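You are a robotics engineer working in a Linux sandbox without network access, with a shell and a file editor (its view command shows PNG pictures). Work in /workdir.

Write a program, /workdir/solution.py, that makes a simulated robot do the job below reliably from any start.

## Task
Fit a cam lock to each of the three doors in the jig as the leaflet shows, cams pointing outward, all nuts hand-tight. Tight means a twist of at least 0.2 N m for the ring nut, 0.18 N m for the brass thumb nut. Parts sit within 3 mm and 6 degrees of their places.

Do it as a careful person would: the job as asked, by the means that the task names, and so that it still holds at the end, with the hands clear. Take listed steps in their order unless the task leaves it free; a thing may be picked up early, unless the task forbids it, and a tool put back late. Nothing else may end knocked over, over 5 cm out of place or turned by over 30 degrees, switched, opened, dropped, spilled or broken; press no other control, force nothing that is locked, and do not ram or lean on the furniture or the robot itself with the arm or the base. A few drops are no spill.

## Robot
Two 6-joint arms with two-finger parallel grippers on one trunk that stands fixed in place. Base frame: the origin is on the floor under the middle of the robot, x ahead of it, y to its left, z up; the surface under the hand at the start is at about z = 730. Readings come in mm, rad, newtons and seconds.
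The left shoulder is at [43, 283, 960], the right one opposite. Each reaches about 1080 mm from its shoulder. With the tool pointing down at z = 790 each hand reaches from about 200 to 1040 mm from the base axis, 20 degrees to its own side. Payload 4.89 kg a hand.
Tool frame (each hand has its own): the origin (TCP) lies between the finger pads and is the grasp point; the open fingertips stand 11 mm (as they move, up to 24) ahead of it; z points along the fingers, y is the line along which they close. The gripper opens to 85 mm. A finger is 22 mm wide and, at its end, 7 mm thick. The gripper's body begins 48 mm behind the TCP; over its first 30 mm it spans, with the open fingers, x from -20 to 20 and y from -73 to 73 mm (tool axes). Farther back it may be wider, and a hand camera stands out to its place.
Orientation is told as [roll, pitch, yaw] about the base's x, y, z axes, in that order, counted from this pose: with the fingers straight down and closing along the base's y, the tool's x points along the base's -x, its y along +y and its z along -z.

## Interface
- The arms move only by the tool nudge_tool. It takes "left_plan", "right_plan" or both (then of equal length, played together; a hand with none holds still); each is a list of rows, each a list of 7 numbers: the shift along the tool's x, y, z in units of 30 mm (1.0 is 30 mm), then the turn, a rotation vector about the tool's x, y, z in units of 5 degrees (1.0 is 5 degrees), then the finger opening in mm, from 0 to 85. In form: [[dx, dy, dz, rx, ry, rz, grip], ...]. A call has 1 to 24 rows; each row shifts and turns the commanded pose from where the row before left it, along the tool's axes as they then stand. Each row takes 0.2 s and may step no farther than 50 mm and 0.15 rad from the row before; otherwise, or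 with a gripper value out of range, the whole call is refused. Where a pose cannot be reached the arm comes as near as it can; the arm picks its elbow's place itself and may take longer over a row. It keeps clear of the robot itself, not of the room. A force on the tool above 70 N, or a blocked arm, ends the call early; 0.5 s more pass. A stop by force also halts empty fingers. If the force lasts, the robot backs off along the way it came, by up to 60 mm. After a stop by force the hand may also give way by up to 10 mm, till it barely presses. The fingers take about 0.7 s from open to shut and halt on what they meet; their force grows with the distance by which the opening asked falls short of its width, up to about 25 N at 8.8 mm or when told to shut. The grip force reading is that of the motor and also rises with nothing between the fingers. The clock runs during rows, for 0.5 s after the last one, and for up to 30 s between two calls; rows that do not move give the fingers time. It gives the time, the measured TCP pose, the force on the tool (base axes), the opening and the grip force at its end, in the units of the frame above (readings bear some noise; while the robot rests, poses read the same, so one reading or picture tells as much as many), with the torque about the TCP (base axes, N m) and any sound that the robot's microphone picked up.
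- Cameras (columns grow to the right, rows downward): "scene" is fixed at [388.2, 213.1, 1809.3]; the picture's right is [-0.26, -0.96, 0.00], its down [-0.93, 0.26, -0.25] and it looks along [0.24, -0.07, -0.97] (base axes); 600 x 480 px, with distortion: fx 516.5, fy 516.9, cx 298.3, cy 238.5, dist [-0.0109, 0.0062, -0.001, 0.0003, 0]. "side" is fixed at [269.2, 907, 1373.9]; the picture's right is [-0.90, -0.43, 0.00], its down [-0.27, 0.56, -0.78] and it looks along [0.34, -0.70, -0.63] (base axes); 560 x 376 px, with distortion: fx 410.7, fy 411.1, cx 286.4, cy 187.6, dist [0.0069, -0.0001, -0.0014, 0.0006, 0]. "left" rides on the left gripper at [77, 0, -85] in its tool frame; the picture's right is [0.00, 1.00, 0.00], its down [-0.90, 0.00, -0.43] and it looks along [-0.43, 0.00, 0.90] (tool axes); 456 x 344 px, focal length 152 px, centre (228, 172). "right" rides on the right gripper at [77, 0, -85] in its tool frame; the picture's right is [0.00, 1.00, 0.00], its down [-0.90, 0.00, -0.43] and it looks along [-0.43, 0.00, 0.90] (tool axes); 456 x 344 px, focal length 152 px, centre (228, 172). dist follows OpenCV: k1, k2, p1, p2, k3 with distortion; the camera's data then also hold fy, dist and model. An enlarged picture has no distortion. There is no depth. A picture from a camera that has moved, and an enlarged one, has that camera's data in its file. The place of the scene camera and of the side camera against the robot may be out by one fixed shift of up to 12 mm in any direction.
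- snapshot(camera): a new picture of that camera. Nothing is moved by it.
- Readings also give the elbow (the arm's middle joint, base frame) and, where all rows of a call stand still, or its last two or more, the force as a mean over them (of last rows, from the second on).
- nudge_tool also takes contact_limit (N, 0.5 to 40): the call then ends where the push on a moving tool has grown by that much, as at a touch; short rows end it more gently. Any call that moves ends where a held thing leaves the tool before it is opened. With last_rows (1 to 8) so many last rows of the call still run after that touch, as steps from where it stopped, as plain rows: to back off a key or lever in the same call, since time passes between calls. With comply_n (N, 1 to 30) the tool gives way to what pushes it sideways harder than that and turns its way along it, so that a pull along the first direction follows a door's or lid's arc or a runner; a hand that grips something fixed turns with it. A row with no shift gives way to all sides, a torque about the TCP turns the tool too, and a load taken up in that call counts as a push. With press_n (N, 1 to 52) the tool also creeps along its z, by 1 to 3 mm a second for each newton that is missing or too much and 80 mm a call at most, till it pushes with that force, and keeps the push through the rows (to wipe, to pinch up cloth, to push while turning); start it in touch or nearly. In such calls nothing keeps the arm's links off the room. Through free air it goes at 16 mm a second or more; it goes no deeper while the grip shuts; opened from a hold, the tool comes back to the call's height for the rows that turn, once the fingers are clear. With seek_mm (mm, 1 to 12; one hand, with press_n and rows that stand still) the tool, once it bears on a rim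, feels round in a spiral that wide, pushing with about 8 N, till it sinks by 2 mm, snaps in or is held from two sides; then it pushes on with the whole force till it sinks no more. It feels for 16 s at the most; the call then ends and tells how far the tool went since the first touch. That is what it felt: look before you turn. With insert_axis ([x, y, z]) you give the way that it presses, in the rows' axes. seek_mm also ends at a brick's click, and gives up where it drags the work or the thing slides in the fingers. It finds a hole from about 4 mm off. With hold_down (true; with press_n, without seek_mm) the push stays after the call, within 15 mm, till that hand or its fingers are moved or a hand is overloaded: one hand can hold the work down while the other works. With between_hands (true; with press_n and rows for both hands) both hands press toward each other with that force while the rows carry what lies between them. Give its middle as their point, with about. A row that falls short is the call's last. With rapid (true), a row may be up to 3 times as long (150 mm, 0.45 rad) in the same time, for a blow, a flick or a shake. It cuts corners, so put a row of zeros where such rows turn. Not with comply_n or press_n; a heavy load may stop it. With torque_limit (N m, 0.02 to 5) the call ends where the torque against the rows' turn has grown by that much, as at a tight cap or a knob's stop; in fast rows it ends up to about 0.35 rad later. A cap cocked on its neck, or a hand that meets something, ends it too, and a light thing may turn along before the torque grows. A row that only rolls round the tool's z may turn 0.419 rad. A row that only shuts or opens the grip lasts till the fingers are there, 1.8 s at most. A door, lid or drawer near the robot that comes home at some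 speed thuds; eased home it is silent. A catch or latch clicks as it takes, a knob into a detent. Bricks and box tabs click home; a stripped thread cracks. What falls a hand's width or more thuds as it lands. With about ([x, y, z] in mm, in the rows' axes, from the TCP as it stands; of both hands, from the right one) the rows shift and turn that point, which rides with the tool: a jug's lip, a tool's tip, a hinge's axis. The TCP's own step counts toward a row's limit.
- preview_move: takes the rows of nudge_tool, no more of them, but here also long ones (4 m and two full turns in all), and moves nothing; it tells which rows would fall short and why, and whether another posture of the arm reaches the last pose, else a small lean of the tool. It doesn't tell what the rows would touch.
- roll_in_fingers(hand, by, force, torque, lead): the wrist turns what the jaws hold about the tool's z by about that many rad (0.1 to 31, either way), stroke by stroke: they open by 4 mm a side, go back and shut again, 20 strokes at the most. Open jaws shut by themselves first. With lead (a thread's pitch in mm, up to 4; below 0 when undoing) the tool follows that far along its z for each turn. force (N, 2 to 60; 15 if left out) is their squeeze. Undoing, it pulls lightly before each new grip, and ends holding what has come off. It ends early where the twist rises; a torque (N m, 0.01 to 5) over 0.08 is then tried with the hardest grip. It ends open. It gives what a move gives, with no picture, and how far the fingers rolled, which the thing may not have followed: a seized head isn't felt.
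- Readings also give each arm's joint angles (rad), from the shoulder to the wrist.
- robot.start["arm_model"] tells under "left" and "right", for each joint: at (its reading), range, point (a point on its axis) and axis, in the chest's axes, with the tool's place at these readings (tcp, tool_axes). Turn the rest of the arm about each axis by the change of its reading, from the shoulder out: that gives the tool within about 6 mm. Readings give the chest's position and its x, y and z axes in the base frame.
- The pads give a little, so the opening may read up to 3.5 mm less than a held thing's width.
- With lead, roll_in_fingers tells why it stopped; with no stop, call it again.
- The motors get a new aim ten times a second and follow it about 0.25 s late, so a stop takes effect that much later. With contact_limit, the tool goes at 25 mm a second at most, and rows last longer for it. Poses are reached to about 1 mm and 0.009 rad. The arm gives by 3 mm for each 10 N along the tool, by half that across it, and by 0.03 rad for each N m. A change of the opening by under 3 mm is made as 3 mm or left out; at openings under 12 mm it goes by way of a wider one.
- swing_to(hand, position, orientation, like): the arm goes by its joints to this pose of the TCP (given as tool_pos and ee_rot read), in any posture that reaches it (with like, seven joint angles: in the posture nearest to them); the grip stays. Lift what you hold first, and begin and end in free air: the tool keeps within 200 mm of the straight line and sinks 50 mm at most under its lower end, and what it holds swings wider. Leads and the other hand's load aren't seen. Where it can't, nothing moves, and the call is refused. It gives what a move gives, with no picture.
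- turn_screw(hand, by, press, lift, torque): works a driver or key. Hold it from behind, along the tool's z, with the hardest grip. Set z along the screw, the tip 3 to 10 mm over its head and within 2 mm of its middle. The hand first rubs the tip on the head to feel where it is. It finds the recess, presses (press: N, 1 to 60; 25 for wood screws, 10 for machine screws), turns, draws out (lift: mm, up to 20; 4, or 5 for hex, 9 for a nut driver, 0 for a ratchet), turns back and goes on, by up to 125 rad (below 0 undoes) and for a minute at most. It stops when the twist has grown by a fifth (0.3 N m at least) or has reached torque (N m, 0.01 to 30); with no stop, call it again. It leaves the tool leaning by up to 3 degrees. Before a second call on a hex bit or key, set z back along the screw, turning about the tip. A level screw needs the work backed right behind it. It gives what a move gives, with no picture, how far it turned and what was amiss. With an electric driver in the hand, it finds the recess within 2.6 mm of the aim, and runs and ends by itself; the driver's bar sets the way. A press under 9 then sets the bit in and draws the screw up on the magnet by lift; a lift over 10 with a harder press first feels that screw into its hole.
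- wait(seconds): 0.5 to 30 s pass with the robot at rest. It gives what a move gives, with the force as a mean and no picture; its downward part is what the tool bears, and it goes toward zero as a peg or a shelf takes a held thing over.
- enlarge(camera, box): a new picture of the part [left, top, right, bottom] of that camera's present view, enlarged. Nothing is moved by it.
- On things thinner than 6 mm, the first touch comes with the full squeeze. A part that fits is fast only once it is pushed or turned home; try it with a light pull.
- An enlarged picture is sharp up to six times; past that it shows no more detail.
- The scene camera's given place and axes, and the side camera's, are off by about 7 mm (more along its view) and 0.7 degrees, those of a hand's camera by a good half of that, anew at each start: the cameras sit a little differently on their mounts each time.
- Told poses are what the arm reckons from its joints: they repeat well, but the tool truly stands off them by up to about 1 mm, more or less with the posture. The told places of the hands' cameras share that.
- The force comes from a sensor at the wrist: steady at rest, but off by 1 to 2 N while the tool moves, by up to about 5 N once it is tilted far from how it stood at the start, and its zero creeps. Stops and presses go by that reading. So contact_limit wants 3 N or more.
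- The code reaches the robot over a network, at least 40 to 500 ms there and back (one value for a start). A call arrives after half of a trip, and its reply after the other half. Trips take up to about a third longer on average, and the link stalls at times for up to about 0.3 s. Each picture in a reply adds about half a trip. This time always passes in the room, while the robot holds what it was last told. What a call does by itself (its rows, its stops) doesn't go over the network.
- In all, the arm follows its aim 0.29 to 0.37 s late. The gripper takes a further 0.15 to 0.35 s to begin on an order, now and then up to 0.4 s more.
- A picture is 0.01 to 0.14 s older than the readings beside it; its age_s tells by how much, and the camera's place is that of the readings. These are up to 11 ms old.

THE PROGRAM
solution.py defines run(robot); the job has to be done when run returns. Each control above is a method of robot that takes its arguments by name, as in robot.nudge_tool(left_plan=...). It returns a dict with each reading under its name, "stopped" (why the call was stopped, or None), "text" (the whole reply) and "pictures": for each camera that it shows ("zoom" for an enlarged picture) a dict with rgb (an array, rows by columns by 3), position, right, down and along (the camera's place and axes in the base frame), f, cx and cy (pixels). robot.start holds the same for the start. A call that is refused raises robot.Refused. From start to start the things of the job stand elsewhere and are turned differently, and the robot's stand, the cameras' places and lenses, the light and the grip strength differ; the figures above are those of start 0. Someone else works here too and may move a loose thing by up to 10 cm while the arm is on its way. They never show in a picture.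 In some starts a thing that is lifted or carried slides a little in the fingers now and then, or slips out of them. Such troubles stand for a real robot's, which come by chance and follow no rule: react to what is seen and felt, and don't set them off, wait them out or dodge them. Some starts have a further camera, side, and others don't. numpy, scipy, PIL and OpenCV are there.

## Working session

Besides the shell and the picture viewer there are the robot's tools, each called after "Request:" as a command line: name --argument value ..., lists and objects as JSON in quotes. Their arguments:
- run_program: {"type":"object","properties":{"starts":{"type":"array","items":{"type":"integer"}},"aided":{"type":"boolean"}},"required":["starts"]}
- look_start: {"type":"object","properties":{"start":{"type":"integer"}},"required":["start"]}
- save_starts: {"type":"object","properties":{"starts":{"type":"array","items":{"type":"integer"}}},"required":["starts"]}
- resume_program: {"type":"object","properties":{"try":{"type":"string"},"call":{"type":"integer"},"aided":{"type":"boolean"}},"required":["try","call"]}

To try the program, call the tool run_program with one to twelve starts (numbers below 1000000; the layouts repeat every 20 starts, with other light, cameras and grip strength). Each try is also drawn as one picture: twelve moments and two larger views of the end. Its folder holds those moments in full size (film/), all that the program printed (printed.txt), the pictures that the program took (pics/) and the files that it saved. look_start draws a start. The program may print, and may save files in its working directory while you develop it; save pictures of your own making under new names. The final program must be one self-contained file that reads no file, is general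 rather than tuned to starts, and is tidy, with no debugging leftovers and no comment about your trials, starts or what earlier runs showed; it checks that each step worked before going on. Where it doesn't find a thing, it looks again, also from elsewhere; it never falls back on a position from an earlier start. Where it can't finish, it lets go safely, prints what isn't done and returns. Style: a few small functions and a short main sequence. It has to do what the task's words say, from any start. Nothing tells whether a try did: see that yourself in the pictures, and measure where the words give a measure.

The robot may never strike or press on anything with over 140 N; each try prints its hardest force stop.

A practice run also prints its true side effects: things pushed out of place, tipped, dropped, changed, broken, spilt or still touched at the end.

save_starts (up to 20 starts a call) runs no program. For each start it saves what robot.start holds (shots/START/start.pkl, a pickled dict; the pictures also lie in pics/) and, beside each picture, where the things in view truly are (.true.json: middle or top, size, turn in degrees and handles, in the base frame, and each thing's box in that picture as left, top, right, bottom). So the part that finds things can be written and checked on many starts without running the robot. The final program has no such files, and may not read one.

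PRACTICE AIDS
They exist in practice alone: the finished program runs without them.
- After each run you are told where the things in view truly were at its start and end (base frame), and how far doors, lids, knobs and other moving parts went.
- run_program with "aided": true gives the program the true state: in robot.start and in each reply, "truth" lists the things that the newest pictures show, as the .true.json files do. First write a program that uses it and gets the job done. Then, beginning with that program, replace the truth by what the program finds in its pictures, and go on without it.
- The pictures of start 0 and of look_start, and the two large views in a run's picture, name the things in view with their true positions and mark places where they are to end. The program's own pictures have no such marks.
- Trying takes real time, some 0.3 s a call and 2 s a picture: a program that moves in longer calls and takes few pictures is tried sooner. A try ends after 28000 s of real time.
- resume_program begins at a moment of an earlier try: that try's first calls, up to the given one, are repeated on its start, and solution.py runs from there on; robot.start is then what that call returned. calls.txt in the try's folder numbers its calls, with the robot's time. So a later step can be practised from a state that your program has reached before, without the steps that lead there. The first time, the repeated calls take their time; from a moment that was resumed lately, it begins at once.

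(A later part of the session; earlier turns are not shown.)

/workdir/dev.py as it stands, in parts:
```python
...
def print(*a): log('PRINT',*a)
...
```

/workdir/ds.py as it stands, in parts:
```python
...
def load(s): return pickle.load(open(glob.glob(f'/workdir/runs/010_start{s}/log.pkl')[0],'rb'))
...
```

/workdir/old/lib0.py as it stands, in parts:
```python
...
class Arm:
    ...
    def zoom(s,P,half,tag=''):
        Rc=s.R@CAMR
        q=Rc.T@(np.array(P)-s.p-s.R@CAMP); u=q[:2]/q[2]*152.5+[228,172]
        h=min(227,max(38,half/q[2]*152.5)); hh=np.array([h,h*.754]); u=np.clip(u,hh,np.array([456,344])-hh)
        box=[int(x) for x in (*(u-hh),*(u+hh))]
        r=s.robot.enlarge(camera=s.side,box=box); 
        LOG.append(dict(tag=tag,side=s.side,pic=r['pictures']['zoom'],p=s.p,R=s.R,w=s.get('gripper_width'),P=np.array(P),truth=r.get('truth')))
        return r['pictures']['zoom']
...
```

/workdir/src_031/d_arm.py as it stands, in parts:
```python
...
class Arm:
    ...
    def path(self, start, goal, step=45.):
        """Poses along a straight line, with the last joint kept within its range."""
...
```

```bash
cd /workdir && ls runs/033_start213/pics | sed -n '1,6p' && cat runs/033_start213/pics/$(ls runs/033_start213/pics | grep json | sed -n 300p) && python3 - <<'E'
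import json,glob
calls=[l.split() for l in open('runs/033_start213/calls.txt')]
enl=[c for c in calls if c[3] in('enlarge','snapshot')]
print(len(enl))
fs=sorted(glob.glob('runs/033_start213/pics/*zoom.json'))
print(len(fs), fs[:3], fs[-3:])
E
```

```text
000_left.json
000_left.png
000_right.json
000_right.png
000_scene.json
000_scene.png
{"position": [325.8, 200.4, 990.3], "right": [0.2819, 0.9595, -0.0], "down": [0.8655, -0.2542, 0.4315], "along": [0.414, -0.1216, -0.9022], "f": 344.2, "cx": 228.0, "cy": 218.3, "age_s": 0.103}576
576 ['runs/033_start213/pics/004_zoom.json', 'runs/033_start213/pics/005_zoom.json', 'runs/033_start213/pics/008_zoom.json'] ['runs/033_start213/pics/994_zoom.json', 'runs/033_start213/pics/996_zoom.json', 'runs/033_start213/pics/998_zoom.json']
```

```bash
cd /workdir && python3 - <<'E'
import json,glob,os
import numpy as np
calls=[l.split() for l in open('runs/033_start213/calls.txt')]
for c in calls:
    n=int(c[0])
    if 489<=n<=600:
        f=f'runs/033_start213/pics/{n+1:03d}_zoom.json'
        if c[3]=='enlarge' and os.path.exists(f):
            d=json.load(open(f))
            p=np.array(d['position']);a=np.array(d['along']);r=np.array(d['right']);dn=np.array(d['down'])
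            # tool: camera at [77,0,-85]; along=[-.43,0,.9]; down=[-.9,0,-.43]
            z=.902*a-.4315*dn; x=-.4315*a-.902*dn
            t=p-77*x+85*z
            print(n,c[1],'cam',p,'tcp',t.round(0),'x',x.round(2),'f',d['f'])
        else: print(n,c[1],c[3])
E
```

```text
489 722.4 cam [571.8 142.6 943.2] tcp [649. 139. 858.] x [-1.    0.04  0.  ] f 749.3
490 722.6 enlarge
491 727.5 nudge_tool
492 727.6 enlarge
493 729.9 nudge_tool
494 730.0 enlarge
495 731.8 nudge_tool
496 731.9 enlarge
497 738.2 nudge_tool
498 738.4 enlarge
499 740.4 nudge_tool
500 740.7 enlarge
501 743.0 nudge_tool
502 743.2 enlarge
503 749.5 nudge_tool
504 749.7 cam [ 675.7   -3.  1803.2] tcp [ 683.  -11. 1689.] x [-0.51  0.62  0.6 ] f 2418.5
505 751.3 nudge_tool
506 751.4 cam [ 675.7   -3.  1803.2] tcp [ 683.  -11. 1689.] x [-0.51  0.62  0.6 ] f 2440.1
507 753.0 nudge_tool
508 753.2 cam [ 675.7   -3.  1803.2] tcp [ 683.  -11. 1689.] x [-0.51  0.62  0.6 ] f 1900.2
509 758.9 nudge_tool
510 759.0 cam [ 675.7   -3.  1803.2] tcp [ 683.  -11. 1689.] x [-0.51  0.62  0.6 ] f 1936.4
511 762.0 nudge_tool
512 762.1 cam [ 675.7   -3.  1803.2] tcp [ 683.  -11. 1689.] x [-0.51  0.62  0.6 ] f 1872.0
513 764.9 nudge_tool
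514 766.4 nudge_tool
515 771.1 nudge_tool
516 771.3 cam [ 675.7   -3.  1803.2] tcp [ 683.  -11. 1689.] x [-0.51  0.62  0.6 ] f 1971.7
517 772.8 nudge_tool
518 774.4 nudge_tool
519 775.5 nudge_tool
520 778.3 nudge_tool
521 779.6 nudge_tool
522 779.8 enlarge
523 781.5 nudge_tool
524 781.6 cam [ 675.7   -3.  1803.2] tcp [ 683.  -11. 1689.] x [-0.51  0.62  0.6 ] f 1770.3
525 783.2 nudge_tool
526 783.3 cam [ 675.7   -3.  1803.2] tcp [ 683.  -11. 1689.] x [-0.51  0.62  0.6 ] f 1986.6
527 786.8 nudge_tool
528 786.9 cam [ 675.7   -3.  1803.2] tcp [ 683.  -11. 1689.] x [-0.51  0.62  0.6 ] f 1747.7
529 788.6 nudge_tool
530 788.7 cam [ 675.7   -3.  1803.2] tcp [ 683.  -11. 1689.] x [-0.51  0.62  0.6 ] f 1835.3
531 790.3 nudge_tool
532 790.4 cam [ 675.7   -3.  1803.2] tcp [ 683.  -11. 1689.] x [-0.51  0.62  0.6 ] f 2019.5
533 795.0 nudge_tool
534 798.8 nudge_tool
535 798.9 cam [ 675.7   -3.  1803.2] tcp [ 683.  -11. 1689.] x [-0.51  0.62  0.6 ] f 2082.4
536 799.1 cam [ 675.7   -3.  1803.2] tcp [ 683.  -11. 1689.] x [-0.51  0.62  0.6 ] f 2051.2
537 804.5 nudge_tool
538 809.6 nudge_tool
539 809.8 cam [ 675.7   -3.  1803.2] tcp [ 683.  -11. 1689.] x [-0.51  0.62  0.6 ] f 2122.4
540 810.0 enlarge
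541 817.5 nudge_tool
542 820.9 nudge_tool
543 821.0 cam [721.6 327.1 958.9] tcp [799. 332. 874.] x [-1.   -0.06 -0.  ] f 807.0
544 821.2 enlarge
545 826.8 nudge_tool
546 831.6 nudge_tool
547 831.7 cam [835.4 408.4 932.4] tcp [782. 464. 847.] x [ 0.69 -0.72 -0.  ] f 716.8
548 831.9 enlarge
549 838.8 nudge_tool
550 842.9 nudge_tool
551 843.1 cam [933.3 511.2 932.7] tcp [875. 562. 848.] x [ 0.75 -0.66  0.  ] f 716.8
552 843.3 enlarge
553 848.0 nudge_tool
554 848.1 cam [591.6 486.8 935.4] tcp [663. 516. 850.] x [-0.93 -0.38  0.  ] f 716.8
555 848.3 enlarge
556 850.4 nudge_tool
557 850.5 enlarge
558 850.7 cam [624.2 361.3 934.4] tcp [701. 371. 850.] x [-0.99 -0.13 -0.  ] f 718.5
559 854.2 nudge_tool
560 858.8 nudge_tool
561 858.9 enlarge
562 859.1 cam [996.  525.2 932.6] tcp [938. 576. 848.] x [ 0.75 -0.66 -0.  ] f 718.5
563 861.6 nudge_tool
564 861.7 enlarge
565 861.9 enlarge
566 866.7 nudge_tool
567 869.9 nudge_tool
568 870.0 enlarge
569 870.2 enlarge
570 874.3 nudge_tool
571 879.3 nudge_tool
572 879.4 cam [541.9 272.7 930.9] tcp [619. 270. 846.] x [-1.    0.03 -0.  ] f 716.8
573 879.6 enlarge
574 885.1 nudge_tool
575 889.1 nudge_tool
576 889.2 cam [528.2 400.9 930.5] tcp [603. 420. 845.] x [-0.97 -0.25  0.  ] f 718.5
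577 889.4 enlarge
578 894.2 nudge_tool
579 894.4 enlarge
580 894.6 cam [540.6 580.7 946.7] tcp [605. 623. 862.] x [-0.83 -0.55  0.  ] f 818.0
581 897.5 nudge_tool
582 901.7 nudge_tool
583 901.8 cam [544.9 660.8 946.6] tcp [603. 711. 861.] x [-0.76 -0.65  0.  ] f 718.5
584 902.0 enlarge
585 905.2 nudge_tool
586 905.4 cam [ 624.5 -137.7  989. ] tcp [ 699. -119.  904.] x [-0.97 -0.25 -0.  ] f 153.4
587 905.5 cam [ 624.6 -137.8  989. ] tcp [ 699. -119.  904.] x [-0.97 -0.25 -0.  ] f 327.8
588 908.3 nudge_tool
589 908.4 enlarge
590 908.6 cam [627.1  57.9 988.6] tcp [698.  30. 903.] x [-0.93  0.36  0.01] f 153.4
591 911.8 nudge_tool
592 911.9 enlarge
593 912.1 enlarge
594 915.3 nudge_tool
595 915.5 cam [ 476.2 -145.2  988.1] tcp [ 549. -122.  903.] x [-0.95 -0.3   0.  ] f 327.8
596 915.7 enlarge
597 919.7 nudge_tool
598 919.8 cam [482.1  65.2 989.2] tcp [551.  31. 904.] x [-0.9   0.44  0.  ] f 153.4
599 920.0 cam [482.2  65.2 989.2] tcp [551.  31. 904.] x [-0.9   0.44 -0.  ] f 344.2
600 924.1 nudge_tool
```

View /workdir/runs/033_start213/film/06_708s.png

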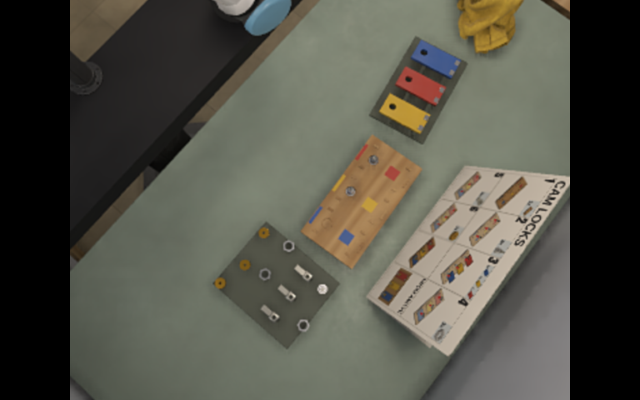

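```bash
cd /workdir && cat > t63.py <<'E'
import json,glob,os,sys
import numpy as np
run,a,b=sys.argv[1],int(sys.argv[2]),int(sys.argv[3])
calls=[l.split() for l in open(f'runs/{run}/calls.txt')]
fs=sorted(glob.glob(f'runs/{run}/pics/*zoom.json'),key=lambda f:int(os.path.basename(f).split('_')[0]))
it=iter(fs)
for c in calls:
    n=int(c[0])
    if c[3]=='enlarge':
        f=next(it)
        if a<=n<=b:
            d=json.load(open(f))
            p=np.array(d['position']);al=np.array(d['along']);dn=np.array(d['down'])
            z=.902*al-.4315*dn; x=-.4315*al-.902*dn
            t=p-77*x+85*z
            if p[2]>1500: print(n,c[1],os.path.basename(f)[:-10],'scene',d['f'])
            else: print(n,c[1],os.path.basename(f)[:-10],'tcp',t.round(0),'x',x.round(2),'f',d['f'])
    elif a<=n<=b and len(sys.argv)>4: print(n,c[1],c[3])
E
python3 t63.py 033_start213 488 580 v
```

```text
488 719.7 538 scene 2087.0
489 722.4 539 scene 2018.1
490 722.6 540 scene 2122.4
491 727.5 nudge_tool
492 727.6 542 tcp [843. 410. 902.] x [-0.99 -0.16  0.  ] f 819.6
493 729.9 nudge_tool
494 730.0 544 tcp [799. 332. 874.] x [-1.   -0.06 -0.  ] f 807.0
495 731.8 nudge_tool
496 731.9 546 tcp [850. 261. 909.] x [-1.    0.03 -0.  ] f 847.9
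497 738.2 nudge_tool
498 738.4 548 tcp [782. 464. 847.] x [ 0.69 -0.72 -0.  ] f 716.8
499 740.4 nudge_tool
500 740.7 550 tcp [870. 472. 948.] x [ 0.68 -0.73  0.  ] f 914.9
501 743.0 nudge_tool
502 743.2 552 tcp [875. 562. 848.] x [ 0.75 -0.66  0.  ] f 716.8
503 749.5 nudge_tool
504 749.7 555 tcp [663. 516. 850.] x [-0.93 -0.38  0.  ] f 716.8
505 751.3 nudge_tool
506 751.4 557 tcp [637. 433. 851.] x [-0.97 -0.25  0.  ] f 818.0
507 753.0 nudge_tool
508 753.2 559 tcp [701. 371. 850.] x [-0.99 -0.13 -0.  ] f 718.5
509 758.9 nudge_tool
510 759.0 561 tcp [844. 477. 939.] x [ 0.7  -0.72  0.  ] f 914.9
511 762.0 nudge_tool
512 762.1 563 tcp [938. 576. 848.] x [ 0.75 -0.66 -0.  ] f 718.5
513 764.9 nudge_tool
514 766.4 nudge_tool
515 771.1 nudge_tool
516 771.3 567 tcp [873. 111. 948.] x [-0.98  0.21  0.  ] f 904.4
517 772.8 nudge_tool
518 774.4 nudge_tool
519 775.5 nudge_tool
520 778.3 nudge_tool
521 779.6 nudge_tool
522 779.8 573 tcp [619. 270. 846.] x [-1.    0.03 -0.  ] f 716.8
523 781.5 nudge_tool
524 781.6 575 tcp [566. 339. 847.] x [-0.99 -0.11  0.01] f 819.6
525 783.2 nudge_tool
526 783.3 577 tcp [603. 420. 845.] x [-0.97 -0.25  0.  ] f 718.5
527 786.8 nudge_tool
528 786.9 579 tcp [686. 586. 862.] x [-0.89 -0.45 -0.  ] f 718.5
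529 788.6 nudge_tool
530 788.7 581 tcp [605. 623. 862.] x [-0.83 -0.55  0.  ] f 818.0
531 790.3 nudge_tool
532 790.4 584 tcp [603. 711. 861.] x [-0.76 -0.65  0.  ] f 718.5
533 795.0 nudge_tool
534 798.8 nudge_tool
535 798.9 587 tcp [ 699. -119.  904.] x [-0.97 -0.25 -0.  ] f 153.4
536 799.1 588 tcp [ 699. -119.  904.] x [-0.97 -0.25 -0.  ] f 327.8
537 804.5 nudge_tool
538 809.6 nudge_tool
539 809.8 591 tcp [698.  30. 903.] x [-0.93  0.36  0.01] f 153.4
540 810.0 592 tcp [698.  30. 903.] x [-0.93  0.36  0.01] f 344.2
541 817.5 nudge_tool
542 820.9 nudge_tool
543 821.0 595 tcp [ 549. -122.  903.] x [-0.95 -0.3   0.  ] f 153.4
544 821.2 596 tcp [ 549. -122.  903.] x [-0.95 -0.3   0.  ] f 327.8
545 826.8 nudge_tool
546 831.6 nudge_tool
547 831.7 599 tcp [551.  31. 904.] x [-0.9   0.44  0.  ] f 153.4
548 831.9 600 tcp [551.  31. 904.] x [-0.9   0.44 -0.  ] f 344.2
549 838.8 nudge_tool
550 842.9 nudge_tool
551 843.1 604 tcp [ 849. -121.  904.] x [-0.98 -0.21  0.  ] f 153.4
552 843.3 605 tcp [ 849. -121.  904.] x [-0.98 -0.21  0.  ] f 327.8
553 848.0 nudge_tool
554 848.1 607 tcp [ 701. -270.  903.] x [-1.   -0.03 -0.  ] f 153.4
555 848.3 608 tcp [ 701. -270.  903.] x [-1.   -0.03 -0.  ] f 326.4
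556 850.4 nudge_tool
557 850.5 610 tcp [ 550. -270.  904.] x [-1.   -0.03  0.  ] f 153.4
558 850.7 611 tcp [ 550. -270.  904.] x [-1.   -0.03  0.  ] f 327.8
559 854.2 nudge_tool
560 858.8 nudge_tool
561 858.9 614 tcp [700. 178. 907.] x [-0.99  0.16 -0.  ] f 153.4
562 859.1 615 tcp [700. 178. 907.] x [-0.99  0.16 -0.  ] f 345.9
563 861.6 nudge_tool
564 861.7 617 tcp [550. 180. 904.] x [-0.98  0.21  0.  ] f 153.4
565 861.9 618 tcp [550. 180. 904.] x [-0.98  0.21  0.  ] f 342.5
566 866.7 nudge_tool
567 869.9 nudge_tool
568 870.0 621 tcp [ 400. -122.  903.] x [-0.91 -0.41  0.  ] f 153.4
569 870.2 622 tcp [ 400. -122.  903.] x [-0.91 -0.41  0.  ] f 326.4
570 874.3 nudge_tool
571 879.3 nudge_tool
572 879.4 625 tcp [402.  30. 905.] x [-0.83  0.56  0.  ] f 153.4
573 879.6 626 tcp [402.  30. 905.] x [-0.83  0.56  0.  ] f 344.2
574 885.1 nudge_tool
575 889.1 nudge_tool
576 889.2 630 tcp [ 850. -271.  904.] x [-1.   -0.01  0.  ] f 153.4
577 889.4 631 tcp [ 850. -271.  904.] x [-1.   -0.01  0.  ] f 327.8
578 894.2 nudge_tool
579 894.4 633 tcp [ 400. -272.  903.] x [-1.   -0.06 -0.  ] f 153.4
580 894.6 634 tcp [ 400. -272.  903.] x [-1.   -0.06 -0.  ] f 325.8
```

```bash
cd /workdir && python3 - <<'E'
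import cv2,numpy as np
ids=[542,544,546,548,550,552,555,557,559,561,563,567,573,575,577,579]
ims=[]
for i in ids:
    im=cv2.imread(f'runs/033_start213/pics/{i}_zoom.png'); im=cv2.resize(im,(380,287)); cv2.putText(im,str(i),(5,20),0,.7,(0,0,255),2); ims.append(im)
cv2.imwrite('tmp/m.png',np.vstack([np.hstack(ims[i:i+4]) for i in range(0,16,4)]))
E
```

```text
(no output)
```

View /workdir/tmp/m.png

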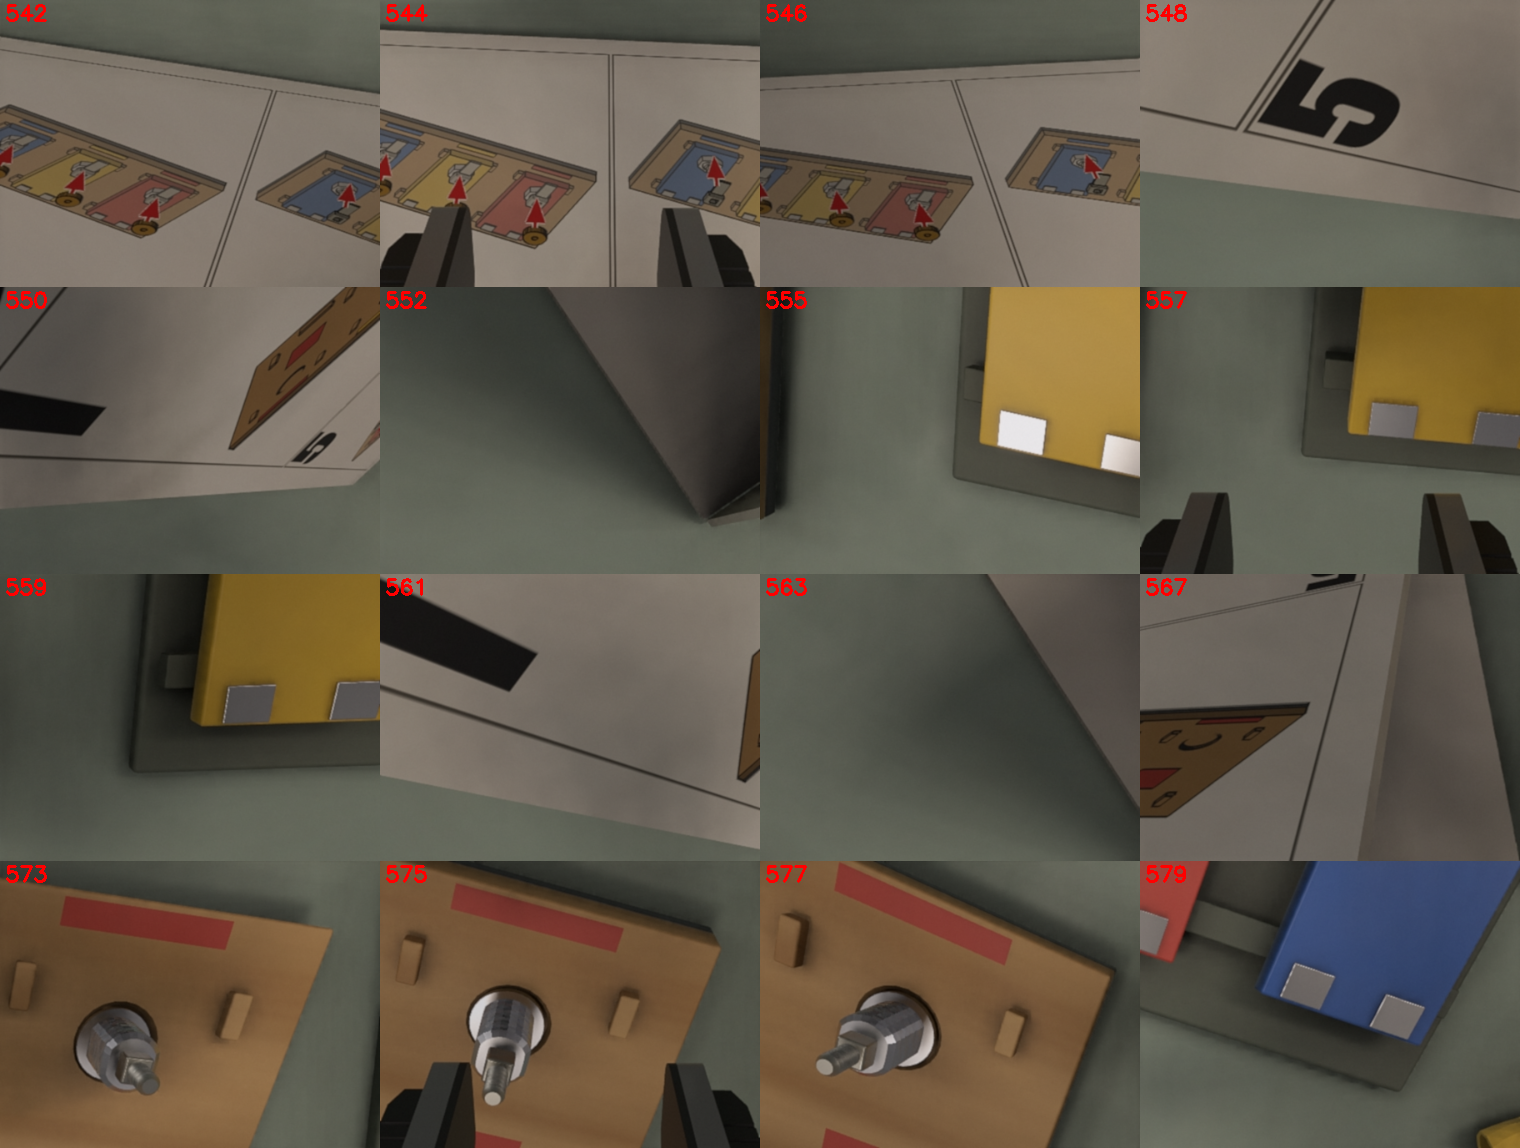

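```bash
cd /workdir && python3 t63.py 033_start213 30 490 | grep -v scene | awk '{printf "%s ", $0; print ""}' | cut -c1-70 | head -150
```

```text
30 56.4 039 tcp [601. 325. 930.] x [-1.   -0.07  0.  ] f 364.0 
32 61.4 042 tcp [528. 361. 855.] x [ 0.65  0.76 -0.  ] f 394.4 
34 63.6 044 tcp [632. 248. 855.] x [0.8  0.59 0.  ] f 395.1 
36 67.0 047 tcp [605. 258. 832.] x [-0.05  0.87  0.48] f 395.1 
38 71.0 049 tcp [618. 373. 844.] x [-0.99  0.09 -0.09] f 395.1 
40 73.7 052 tcp [603. 406. 855.] x [-0.98 -0.22  0.  ] f 397.3 
42 75.9 054 tcp [614. 243. 854.] x [-1.    0.08  0.  ] f 394.4 
44 78.6 056 tcp [624. 280. 844.] x [-0.96 -0.26 -0.1 ] f 394.4 
46 82.6 059 tcp [596. 393. 833.] x [ 0.1  -0.87  0.48] f 397.3 
48 86.0 062 tcp [621. 404. 855.] x [ 0.89 -0.46  0.01] f 397.3 
50 88.1 064 tcp [533. 278. 855.] x [ 0.75 -0.66  0.  ] f 397.3 
84 126.6 104 tcp [662. 520. 840.] x [-0.93 -0.38  0.  ] f 718.5 
86 128.3 106 tcp [638. 436. 842.] x [-0.97 -0.26  0.  ] f 818.0 
88 130.2 108 tcp [701. 375. 842.] x [-0.99 -0.14  0.  ] f 724.3 
92 135.8 113 tcp [633. 389. 858.] x [-0.98 -0.18 -0.  ] f 747.6 
94 137.6 115 tcp [592. 310. 858.] x [-1.   -0.05 -0.  ] f 846.0 
96 139.3 117 tcp [640. 237. 858.] x [-1.    0.08  0.  ] f 755.8 
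135 184.4 161 tcp [750. 106. 834.] x [-0.97  0.25  0.01] f 716.8 
137 186.1 163 tcp [680.  52. 835.] x [-0.94  0.34 -0.01] f 808.5 
139 187.9 165 tcp [700. -34. 836.] x [-0.9   0.43  0.  ] f 724.3 
141 193.3 167 tcp [695. 485. 860.] x [-0.95 -0.31 -0.  ] f 709.5 
143 195.2 170 tcp [621. 533. 862.] x [-0.91 -0.42 -0.  ] f 818.0 
145 196.9 172 tcp [630. 620. 862.] x [-0.84 -0.54  0.  ] f 716.8 
148 205.5 176 tcp [ 686. -267.  838.] x [-1.   -0.03 -0.  ] f 668.6 
150 207.2 178 tcp [ 631. -200.  838.] x [-0.99 -0.14 -0.  ] f 755.8 
152 209.0 180 tcp [ 664. -119.  838.] x [-0.96 -0.26 -0.  ] f 662.2 
156 222.9 185 tcp [734.  74. 873.] x [ 0.73  0.68 -0.  ] f 716.8 
158 224.9 187 tcp [821.  59. 904.] x [ 0.72  0.69 -0.  ] f 914.9 
160 227.0 189 tcp [823. -32. 885.] x [0.78 0.62 0.01] f 764.1 
162 233.9 192 tcp [837.  40. 902.] x [-0.95  0.3   0.  ] f 771.4 
164 235.7 194 tcp [805. 123. 888.] x [-0.98  0.21  0.  ] f 818.0 
166 237.6 196 tcp [868. 184. 943.] x [-0.99  0.13  0.01] f 914.9 
168 243.3 198 tcp [688. 501. 851.] x [-0.94 -0.34 -0.01] f 716.8 
170 245.0 200 tcp [613. 548. 852.] x [-0.89 -0.45  0.  ] f 818.0 
172 246.8 203 tcp [621. 636. 852.] x [-0.83 -0.55  0.01] f 724.3 
174 250.1 205 tcp [604. 705. 862.] x [-0.76 -0.65 -0.  ] f 718.5 
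176 251.9 207 tcp [607. 616. 862.] x [-0.84 -0.55 -0.  ] f 818.0 
178 253.6 209 tcp [686. 579. 862.] x [-0.9  -0.44  0.  ] f 716.8 
180 256.8 211 tcp [644. 569. 856.] x [-0.89 -0.45 -0.  ] f 724.3 
182 258.5 213 tcp [624. 482. 856.] x [-0.94 -0.34  0.  ] f 818.0 
184 260.2 216 tcp [694. 428. 856.] x [-0.97 -0.23  0.  ] f 716.8 
186 263.0 218 tcp [690. 462. 853.] x [-0.96 -0.27 -0.  ] f 718.5 
188 264.8 220 tcp [617. 512. 854.] x [-0.92 -0.39  0.  ] f 818.0 
190 266.5 222 tcp [631. 600. 852.] x [-0.86 -0.51  0.01] f 716.8 
192 269.6 224 tcp [690. 558. 852.] x [-0.91 -0.41 -0.  ] f 724.3 
194 271.4 226 tcp [611. 599. 853.] x [-0.86 -0.52  0.  ] f 818.0 
196 273.1 228 tcp [611. 687. 852.] x [-0.78 -0.62  0.  ] f 718.5 
199 281.9 232 tcp [ 700. -121.  903.] x [-0.97 -0.24  0.01] f 153.4 
200 282.1 233 tcp [ 700. -121.  903.] x [-0.97 -0.24  0.01] f 324.9 
203 291.4 236 tcp [698.  29. 906.] x [-0.93  0.36  0.  ] f 153.4 
204 291.6 237 tcp [698.  29. 906.] x [-0.93  0.36  0.  ] f 347.4 
207 300.7 241 tcp [ 549. -119.  906.] x [-0.95 -0.31  0.  ] f 153.4 
208 300.9 242 tcp [ 549. -119.  906.] x [-0.95 -0.31  0.  ] f 327.8 
211 309.4 245 tcp [547.  29. 906.] x [-0.89  0.45 -0.  ] f 153.4 
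212 309.6 246 tcp [547.  29. 905.] x [-0.89  0.45 -0.  ] f 347.4 
215 319.5 250 tcp [ 851. -121.  907.] x [-0.98 -0.2  -0.01] f 153.4 
216 319.7 251 tcp [ 851. -121.  907.] x [-0.98 -0.2  -0.01] f 329.5 
218 322.2 253 tcp [ 701. -270.  904.] x [-1.   -0.03  0.  ] f 153.4 
219 322.4 254 tcp [ 701. -270.  904.] x [-1.   -0.03  0.  ] f 326.4 
221 324.6 256 tcp [ 550. -270.  904.] x [-1.   -0.03  0.  ] f 153.4 
222 324.8 257 tcp [ 550. -270.  904.] x [-1.   -0.03  0.  ] f 326.4 
225 332.6 261 tcp [699. 179. 905.] x [-0.99  0.16 -0.  ] f 153.4 
226 332.9 262 tcp [699. 179. 905.] x [-0.99  0.16 -0.  ] f 345.1 
228 335.1 264 tcp [549. 180. 904.] x [-0.98  0.21 -0.  ] f 153.4 
229 335.3 265 tcp [549. 180. 904.] x [-0.98  0.21 -0.  ] f 345.1 
232 342.8 268 tcp [ 401. -121.  904.] x [-0.91 -0.41 -0.  ] f 153.4 
233 343.0 269 tcp [ 401. -121.  904.] x [-0.91 -0.41 -0.  ] f 326.4 
236 351.4 273 tcp [397.  29. 905.] x [-0.83  0.56  0.01] f 153.4 
237 351.6 274 tcp [397.  29. 905.] x [-0.83  0.56  0.01] f 345.1 
240 360.9 277 tcp [ 849. -270.  903.] x [-1.   -0.02  0.  ] f 153.4 
241 361.1 278 tcp [ 849. -270.  903.] x [-1.   -0.02  0.  ] f 325.8 
243 364.6 280 tcp [ 400. -272.  905.] x [-1.   -0.05  0.  ] f 153.4 
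244 364.8 281 tcp [ 399. -272.  905.] x [-1.   -0.05  0.  ] f 328.0 
247 371.8 285 tcp [400. 179. 905.] x [-0.96  0.28  0.  ] f 153.2 
248 372.0 286 tcp [400. 179. 905.] x [-0.96  0.28  0.  ] f 344.2 
250 375.1 288 tcp [700. 330. 904.] x [-1.   -0.07  0.01] f 153.2 
251 375.3 289 tcp [700. 330. 904.] x [-1.   -0.07  0.01] f 344.2 
253 377.8 291 tcp [549. 329. 903.] x [-1.   -0.08 -0.  ] f 153.4 
254 378.0 292 tcp [549. 329. 904.] x [-1.   -0.08 -0.  ] f 342.8 
256 380.8 294 tcp [400. 329. 904.] x [-0.99 -0.13  0.  ] f 153.4 
257 381.0 295 tcp [400. 329. 904.] x [-0.99 -0.13  0.  ] f 345.1 
259 384.1 297 tcp [699. 480. 905.] x [-0.96 -0.29  0.  ] f 153.4 
260 384.2 298 tcp [699. 480. 905.] x [-0.96 -0.29  0.  ] f 345.9 
262 388.1 300 tcp [549. 479. 903.] x [-0.92 -0.39 -0.01] f 153.4 
263 388.2 301 tcp [549. 479. 903.] x [-0.92 -0.39 -0.01] f 342.5 
265 392.4 304 tcp [400. 479. 905.] x [-0.84 -0.54  0.01] f 153.4 
266 392.6 305 tcp [400. 479. 905.] x [-0.84 -0.54  0.01] f 345.1 
268 395.6 307 tcp [699. 631. 905.] x [-0.87 -0.5   0.  ] f 153.2 
269 395.8 308 tcp [699. 631. 905.] x [-0.87 -0.5   0.  ] f 344.2 
271 398.9 310 tcp [549. 630. 905.] x [-0.79 -0.61  0.  ] f 153.4 
272 399.1 311 tcp [549. 630. 905.] x [-0.79 -0.61  0.  ] f 345.1 
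274 405.8 313 tcp [850. 630. 905.] x [-0.91 -0.41  0.  ] f 153.2 
275 405.9 314 tcp [850. 630. 905.] x [-0.91 -0.41  0.  ] f 345.9 
277 409.6 316 tcp [400. 629. 904.] x [-0.63 -0.78 -0.  ] f 153.4 
278 409.8 317 tcp [400. 629. 904.] x [-0.63 -0.78 -0.  ] f 345.1 
280 412.7 319 tcp [617. 653. 855.] x [-0.81 -0.58 -0.  ] f 716.8 
282 414.6 322 tcp [611. 564. 855.] x [-0.88 -0.47 -0.  ] f 819.6 
284 416.4 324 tcp [687. 520. 854.] x [-0.93 -0.36  0.01] f 718.5 
286 419.4 326 tcp [591. 587. 867.] x [-0.86 -0.52 -0.  ] f 716.8 
288 421.1 328 tcp [509. 617. 866.] x [-0.78 -0.63  0.01] f 818.0 
290 422.9 330 tcp [494. 704. 866.] x [-0.67 -0.74 -0.  ] f 718.5 
292 428.5 332 tcp [580.  47. 850.] x [-0.92  0.4  -0.  ] f 724.3 
294 430.2 334 tcp [501.   7. 848.] x [-0.86  0.51  0.  ] f 818.0 
296 431.9 336 tcp [503. -83. 847.] x [-0.8  0.6  0. ] f 716.8 
298 437.8 339 tcp [555. 620. 851.] x [-0.8  -0.59 -0.  ] f 708.8 
300 439.5 341 tcp [471. 641. 852.] x [-0.71 -0.7   0.01] f 818.0 
302 441.2 343 tcp [447. 727. 852.] x [-0.59 -0.81 -0.  ] f 718.5 
304 445.3 345 tcp [656. 539. 843.] x [-0.91 -0.41 -0.  ] f 724.3 
306 447.0 347 tcp [633. 455. 843.] x [-0.96 -0.29  0.  ] f 819.6 
308 448.8 349 tcp [701. 396. 842.] x [-0.98 -0.17  0.  ] f 716.8 
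310 452.3 351 tcp [685. 617. 842.] x [-0.87 -0.49  0.  ] f 718.5 
312 454.0 353 tcp [603. 649. 842.] x [-0.81 -0.59 -0.  ] f 818.0 
314 455.8 355 tcp [597. 738. 841.] x [-0.74 -0.68  0.01] f 724.3 
316 459.0 357 tcp [640. 575. 855.] x [-0.88 -0.47 -0.  ] f 716.8 
318 460.7 359 tcp [623. 489. 855.] x [-0.94 -0.35  0.  ] f 818.0 
320 462.6 362 tcp [692. 435. 855.] x [-0.97 -0.24 -0.  ] f 724.3 
322 465.6 364 tcp [681. 534. 852.] x [-0.92 -0.38  0.  ] f 718.5 
324 467.3 366 tcp [603. 575. 852.] x [-0.87 -0.49 -0.  ] f 818.0 
326 469.0 368 tcp [605. 664. 851.] x [-0.8 -0.6 -0. ] f 716.8 
328 474.1 370 tcp [748. 107. 836.] x [-0.97  0.24 -0.  ] f 718.5 
330 475.8 372 tcp [676.  53. 835.] x [-0.94  0.35  0.  ] f 818.0 
332 477.6 374 tcp [696. -33. 835.] x [-0.9   0.43 -0.  ] f 718.5 
334 482.6 376 tcp [682.  48. 803.] x [ 0.01  1.   -0.03] f 790.1 
346 508.1 389 tcp [524.  -3. 838.] x [-0.86  0.5  -0.  ] f 716.8 
348 509.8 391 tcp [510.  84. 838.] x [-0.92  0.39  0.  ] f 818.0 
350 511.6 394 tcp [581. 135. 839.] x [-0.96  0.27 -0.01] f 724.3 
352 515.8 396 tcp [519.  79. 796.] x [-0.31  0.95 -0.  ] f 747.6 
359 528.3 403 tcp [633. 244. 862.] x [-1.    0.06 -0.  ] f 546.4 
361 530.5 405 tcp [623. 381. 862.] x [-0.98 -0.19  0.01] f 546.4 
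363 532.3 407 tcp [601. 311. 829.] x [-1.   -0.07 -0.  ] f 599.4 
373 552.2 418 tcp [631. 389. 858.] x [-0.98 -0.2   0.  ] f 749.3 
375 554.0 420 tcp [592. 310. 858.] x [-1.   -0.07  0.  ] f 846.0 
377 555.7 422 tcp [642. 237. 859.] x [-1.    0.06 -0.01] f 747.6 
379 561.2 424 tcp [ 576. -159.  823.] x [-0.15 -0.99 -0.  ] f 716.8 
381 562.9 426 tcp [ 639. -223.  825.] x [-0.16 -0.99  0.01] f 818.0 
383 564.7 428 tcp [ 712. -174.  825.] x [-0.06 -1.   -0.  ] f 724.3 
386 573.4 432 tcp [ 637. -214.  794.] x [-0.04  1.    0.07] f 807.0 
395 594.7 441 tcp [ 640. -225.  825.] x [-0.77  0.64  0.  ] f 728.5 
397 596.4 443 tcp [ 554. -244.  824.] x [-0.72  0.69 -0.01] f 818.0 
399 598.2 445 tcp [ 538. -331.  824.] x [-0.66  0.75  0.01] f 718.5 
401 603.8 448 tcp [ 537. -265.  786.] x [-0.72 -0.42 -0.56] f 790.1 
413 631.2 460 tcp [ 619. -237.  838.] x [-0.76  0.65  0.  ] f 716.8 
415 633.0 462 tcp [ 532. -254.  838.] x [-0.7   0.71  0.  ] f 818.0 
417 634.7 464 tcp [ 514. -340.  839.] x [-0.64  0.77 -0.  ] f 724.3 
419 637.9 467 tcp [ 539. -260.  796.] x [-0.6  0.8 -0. ] f 747.6 
427 651.8 475 tcp [639. 146. 862.] x [-1.    0.03  0.  ] f 546.4 
429 654.0 477 tcp [629. 281. 862.] x [-0.98 -0.19  0.  ] f 546.4 
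431 655.7 479 tcp [608. 211. 830.] x [-1.   -0.07 -0.  ] f 599.4 
441 675.6 490 tcp [649. 139. 858.] x [-1.    0.04  0.  ] f 749.3 
443 677.3 492 tcp [598. 211. 858.] x [-1.   -0.05  0.  ] f 846.0 
```

```bash
cd /workdir && cat src/e_parts.py
```

```text
# ---------------------------------------------------------------- the things of the job

def turns(tilts, step, spins=(0,)):
    """Turns that tip the z axis by these angles to all sides, step apart, each with these spins (degrees)."""
    return [turn(*heading(side) * tip * DEG) @ turn(z=spin * DEG) for tip in tilts for spin in spins
            for side in np.linspace(0, 2 * np.pi, int(360 * np.sin(tip * DEG) / step) + 1, endpoint=False)]


def level(spins):
    return turns([0], 1, spins)


@dataclass(eq=False)
class Kind:
    """A kind of part. Its frame lies in its foot, with z up and x across the faces by which it is gripped."""
    name: str
    shape: Shape
    turns: list         # the ways in which it usually lies
    falls: list         # further ways after a fall, counted from the heading of the likeliest usual one
    width: float        # between the gripped faces
    period: int         # degrees between equal grips about its axis
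    tips: float         # height of the fingertips over its foot
    symmetry: int       # degrees between the ways in which it fits its seat
    seat: tuple         # its place in the frame of a pocket
    near: float         # the least support in close views
    far: float          # the least support in a view from afar


BARREL = Kind(
    'lock barrel',
    Shape([[disc(9, 0), disc(11.5, 2), disc(11.5, 4)],                                  # flange
           [disc(9, 4, flat=8), disc(9, 23.5, flat=8), disc(7.5, 25, flat=6.5)],        # thread with two flats
           [oblong(7.5, 7.5, 25), oblong(7.5, 7.5, 32)],                                # square
           [disc(2.9, 32, 16), disc(2.9, 42.5, 16), disc(2, 44, 16)]]),                 # stud
    turns=level(range(0, 180, 15)) + turns([18, 35, 52, 67, 83, 98], 9), falls=[],
    width=16, period=180, tips=7, symmetry=180, seat=(0, 0, -4), near=.22, far=.28)
DOOR = Kind(
    'door',
    Shape([[oblong(58, 120, 0), oblong(58, 120, 10)]], tops=[disc(9.35, 10, flat=8.35) - [0, 36, 0]], spacing=2.),
    turns=level(range(0, 360, 4)), falls=turns([10, 20, 30], 10, (0, 180)),
    width=58, period=180, tips=2, symmetry=360, seat=(0, 36, 0), near=.35, far=.3)
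RING = Kind(
    'ring nut',
    Shape([[disc(15, 0, 6), disc(15, 9, 6)]], tops=[disc(9.45, 9)], bottoms=[disc(9.45, 0)]),
    turns=turns([0, 15, 30, 45], 15, range(0, 60, 12)), falls=turns([90], 15, range(0, 60, 12)),
    width=26, period=60, tips=2, symmetry=15, seat=(0, 0, 10), near=.32, far=.43)
CAM = Kind(
    'cam',
    Shape([rounded(20, 20, 8, 2.1), rounded(14, 30, 3, 1, y=-23)],
          tops=[oblong(8.6, 8.6, 8), oblong(12.6, 27, 3.01, y=-23.8)],
          bottoms=[oblong(8.6, 8.6, 0), oblong(12.6, 27, -.01, y=-23.8)]),
    turns=level(range(0, 360, 6)),
    falls=DOOR.falls + [spin @ turn(y=roll * DEG) for spin in level([-6, 0, 6, 174, 180, 186])
                        for roll in (90, 180, 270)],
    width=20, period=180, tips=.5, symmetry=360, seat=(0, 0, 21), near=.34, far=.43)
THUMB = Kind(
    'thumb nut',
    Shape([[disc(13, 3), disc(13, 12)]], tops=[disc(3.3, 12, 16)], bottoms=[disc(3.3, 0, 16)]),
    turns=turns(range(0, 91, 15), 15), falls=turns(range(90, 181, 15), 15),
    width=26, period=45, tips=2.5, symmetry=15, seat=(0, 0, 29), near=.32, far=.37)

STATIONS = (-100., 0., 100.)        # along the jig's x; its -y is outward
JIG = Shape([], tops=[line for x in STATIONS for line in (oblong(30, 30, .5, x, 22), oblong(50, 8, .5, x, -72),
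                                                          disc(13.2, 0) + [x, -36, 0])], spacing=2.)
JIG_BLOCKS = ([oblong(310, 156, 0)] + [oblong(28, 7, 5, x, 64) for x in STATIONS]
              + [oblong(6, 14, 5, x + a, b) for x in STATIONS for a in (-33, 33) for b in (-50, 50)])
MAT = Shape([], tops=[oblong(240, 200, 0)], spacing=4.)
LEAFLET = Shape([], tops=[oblong(420, 297, 0, y=148.5)], spacing=6.)


@dataclass(eq=False)
class Part:
    """One part on the bench."""
    kind: Kind
    pose: np.ndarray
    hue: float = None       # of a door

    @property
    def middle(self):
        return apply(self.pose, self.kind.shape.middle)

    @property
    def points(self):
        return apply(self.pose, self.kind.shape.points)

    @property
    def planes(self):
        return self.kind.shape.planes(self.pose)

    def doubles(self, other):
        """Whether both stand for the same thing."""
        same_place = distance(self.middle[:2], other.middle[:2]) < 17
        return other.kind is self.kind and (same_place or self.kind is DOOR and other.hue == self.hue)


def best_fit(shape, views, guesses, others=(), reach=.4, **how):
    """The best of the refined guesses, and its support."""
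    poses = [refine(shape, views, guess, others=others, **how) for guess in guesses]
    return max(((pose, support(shape, views, pose, others, reach)) for pose in poses), key=lambda fit: fit[1])


def sight_jig(view, turns, middle):
    """The jig's rough pose in one view, and its support."""
    return best_fit(JIG, [view], search(JIG, [view], turns, middle, (50, 50, 0), 2.), reach=2,
                    spread=(5, 5, .01, .001, .001, .1), reaches=(5, 4, 3, 2))


def locate(kind, views, centre, extent, others=()):
    """The part of this kind that close views show near centre, or None."""
    cell = 2. if kind is DOOR else 1.4
    guesses = search(kind.shape, views, kind.turns, centre, extent, cell, 8)
    if kind.falls:
        guesses += search(kind.shape, views, turn(z=yaw(guesses[0])) @ kind.falls, centre, extent, cell, 3)
    pose, backing = best_fit(kind.shape, views, guesses, others, reaches=(2 * cell, 1.5 * cell, *CLOSE))
    if kind is BARREL:
        pose, backing = best_fit(kind.shape, views, pose @ level(range(0, 180, 30)), others, reaches=CLOSE)
    part = Part(kind, pose)
    gleams = [gleam(kind, view, part.middle) for view in views if view.inside(view.project(part.middle))]
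    return part if backing > kind.near and (kind is DOOR or sum(gleams) >= len(gleams) / 2) else None


def metal(view, spot, radius):
    """How much of the view near the spot has the colour of brass, of steel, and of glare on either."""
    hues, saturations, brightness = view.colours_at(spot, radius)
    brass = (np.abs(hues - 45) < 15) & (saturations > .5)
    return np.sum([brass, saturations < .3, brightness > .85], 1) / max(len(hues), 1)


def gleam(kind, view, spot):
    """How much of the view at the spot looks like the metal of this kind of part."""
    brass, steel, glare = metal(view, spot, 10)
    return glare + (brass if kind is THUMB else steel)


def recognise(kind, view, spot):
    """The part of this kind that a view from afar shows at the spot, and its credit, which is over 1 if it is plain."""
    if gleam(kind, view, spot) < .3:
        return None, 0.
    ways = level([0]) if kind is THUMB and metal(view, spot, 10)[0] < .3 else kind.turns
    extent, crowd, fits = .9 * kind.shape.radius, view.crowding(spot), []
    for guess in search(kind.shape, [view], ways, spot, (extent, extent, 0), count=12 if kind is BARREL else 6):
        pose, backing = best_fit(kind.shape, [view], [guess], reach=.6,
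                                 spread=(3, 3, 3, .1, .1, .3), reaches=(2.5, 2, 1.5, 1, .7))
        if kind is BARREL:
            axis = view.project(apply(pose, np.outer([5, 15, 25, 35], UP)))
            backing = np.sqrt(backing * np.clip(ndimage.map_coordinates(crowd, axis.T[::-1], order=1), 0, .45).mean())
        if kind is THUMB:       # not on something yellow
            backing *= min(1.35 - metal(view, spot, 30)[0], 1)
        fits.append((Part(kind, pose), backing / kind.far))
    return max(fits, key=lambda fit: fit[1])


def square_turn(view, pose):
    """By how much a barrel's square is turned from this pose: the turn at which its top edges are crispest."""
    grey, eye = blur(view.rgb.mean(2), .8), unit(view.pose[:2, 3] - pose[:2, 3])
    strips = np.stack(np.meshgrid(np.arange(3.2, 4.8, .05), np.arange(-2.9, 2.9, .1), 32, indexing='ij'), -1)

    def crispness(side):
        pixels = np.moveaxis(view.project(apply(side, strips)), -1, 0)
        return (np.diff(ndimage.map_coordinates(grey, pixels[::-1], order=1).mean(1), axis=0) ** 2).sum()
    sides = [side for side in pose @ level(range(0, 360, 90)) if side[:2, 0] @ eye > .25]
    return max(np.arange(-8, 8, .25) * DEG, key=lambda angle: sum(crispness(side @ turn(z=angle)) for side in sides))
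```

```bash
cd /workdir && cat > t64.py <<'E'
import cv2,numpy as np,sys
run=sys.argv[1]; ids=[int(x) for x in sys.argv[2:]]
ims=[]
for i in ids:
    im=cv2.imread(f'runs/{run}/pics/{i:03d}_zoom.png'); im=cv2.resize(im,(380,287)); cv2.putText(im,str(i),(5,20),0,.7,(0,0,255),2); ims.append(im)
while len(ims)%4: ims.append(ims[0]*0)
cv2.imwrite('tmp/m.png',np.vstack([np.hstack(ims[i:i+4]) for i in range(0,len(ims),4)]))
E
python3 t64.py 033_start213 104 106 108 113 115 117 161 163 165 370 372 374 376 389 391 394; python3 t63.py 033_start213 50 135 | grep scene | tr '\n' ';'
```

```text
52 93.4 067 scene 1350.2;53 93.8 068 scene 509.5;54 94.0 069 scene 2395.4;55 94.4 070 scene 2391.1;56 94.8 071 scene 2440.1;57 95.1 072 scene 1858.1;58 99.8 073 scene 1900.2;59 105.7 075 scene 1897.3;60 107.5 077 scene 1936.4;61 108.9 078 scene 1828.6;62 109.2 079 scene 1872.0;63 110.0 080 scene 1810.9;64 111.3 081 scene 1846.1;65 112.1 083 scene 1938.6;66 112.6 084 scene 1971.7;67 112.9 085 scene 1919.9;68 113.2 086 scene 1969.1;69 113.5 087 scene 1785.6;70 113.8 088 scene 1904.1;71 115.2 089 scene 1883.8;72 115.5 090 scene 2014.3;73 115.8 091 scene 1770.3;74 116.1 092 scene 1807.7;75 116.4 093 scene 1986.6;76 117.2 094 scene 2015.4;77 118.5 096 scene 1747.7;78 118.8 097 scene 1945.5;79 119.5 098 scene 1835.3;80 119.8 099 scene 2055.1;81 120.1 100 scene 2019.5;82 122.5 101 scene 1450.2;98 144.7 120 scene 509.5;99 144.9 121 scene 2407.9;100 145.2 122 scene 2391.1;101 145.6 123 scene 2440.1;102 145.9 124 scene 1858.1;103 150.1 125 scene 1900.2;104 155.3 126 scene 1897.3;105 156.7 128 scene 1936.4;106 158.0 129 scene 1828.6;107 158.3 130 scene 1872.0;108 159.1 131 scene 1810.9;109 160.1 132 scene 1846.1;110 160.3 133 scene 1938.6;111 160.7 134 scene 1971.7;112 161.1 135 scene 1919.9;113 161.3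 136 scene 1969.1;114 161.6 137 scene 1785.6;115 161.9 138 scene 1904.1;116 162.9 139 scene 1883.8;117 163.1 140 scene 2014.3;118 163.4 141 scene 1770.3;119 163.7 142 scene 1807.7;120 163.9 144 scene 1986.6;121 164.6 145 scene 2015.4;122 165.6 146 scene 1747.7;123 165.8 147 scene 1945.5;124 166.4 148 scene 1835.3;125 166.7 149 scene 2055.1;126 167.0 150 scene 2019.5;127 169.0 151 scene 2054.0;128 172.2 152 scene 1983.4;129 174.1 153 scene 2082.4;130 174.4 155 scene 2051.2;131 175.0 156 scene 2087.0;132 178.7 157 scene 2018.1;133 179.0 158 scene 2122.4;
```

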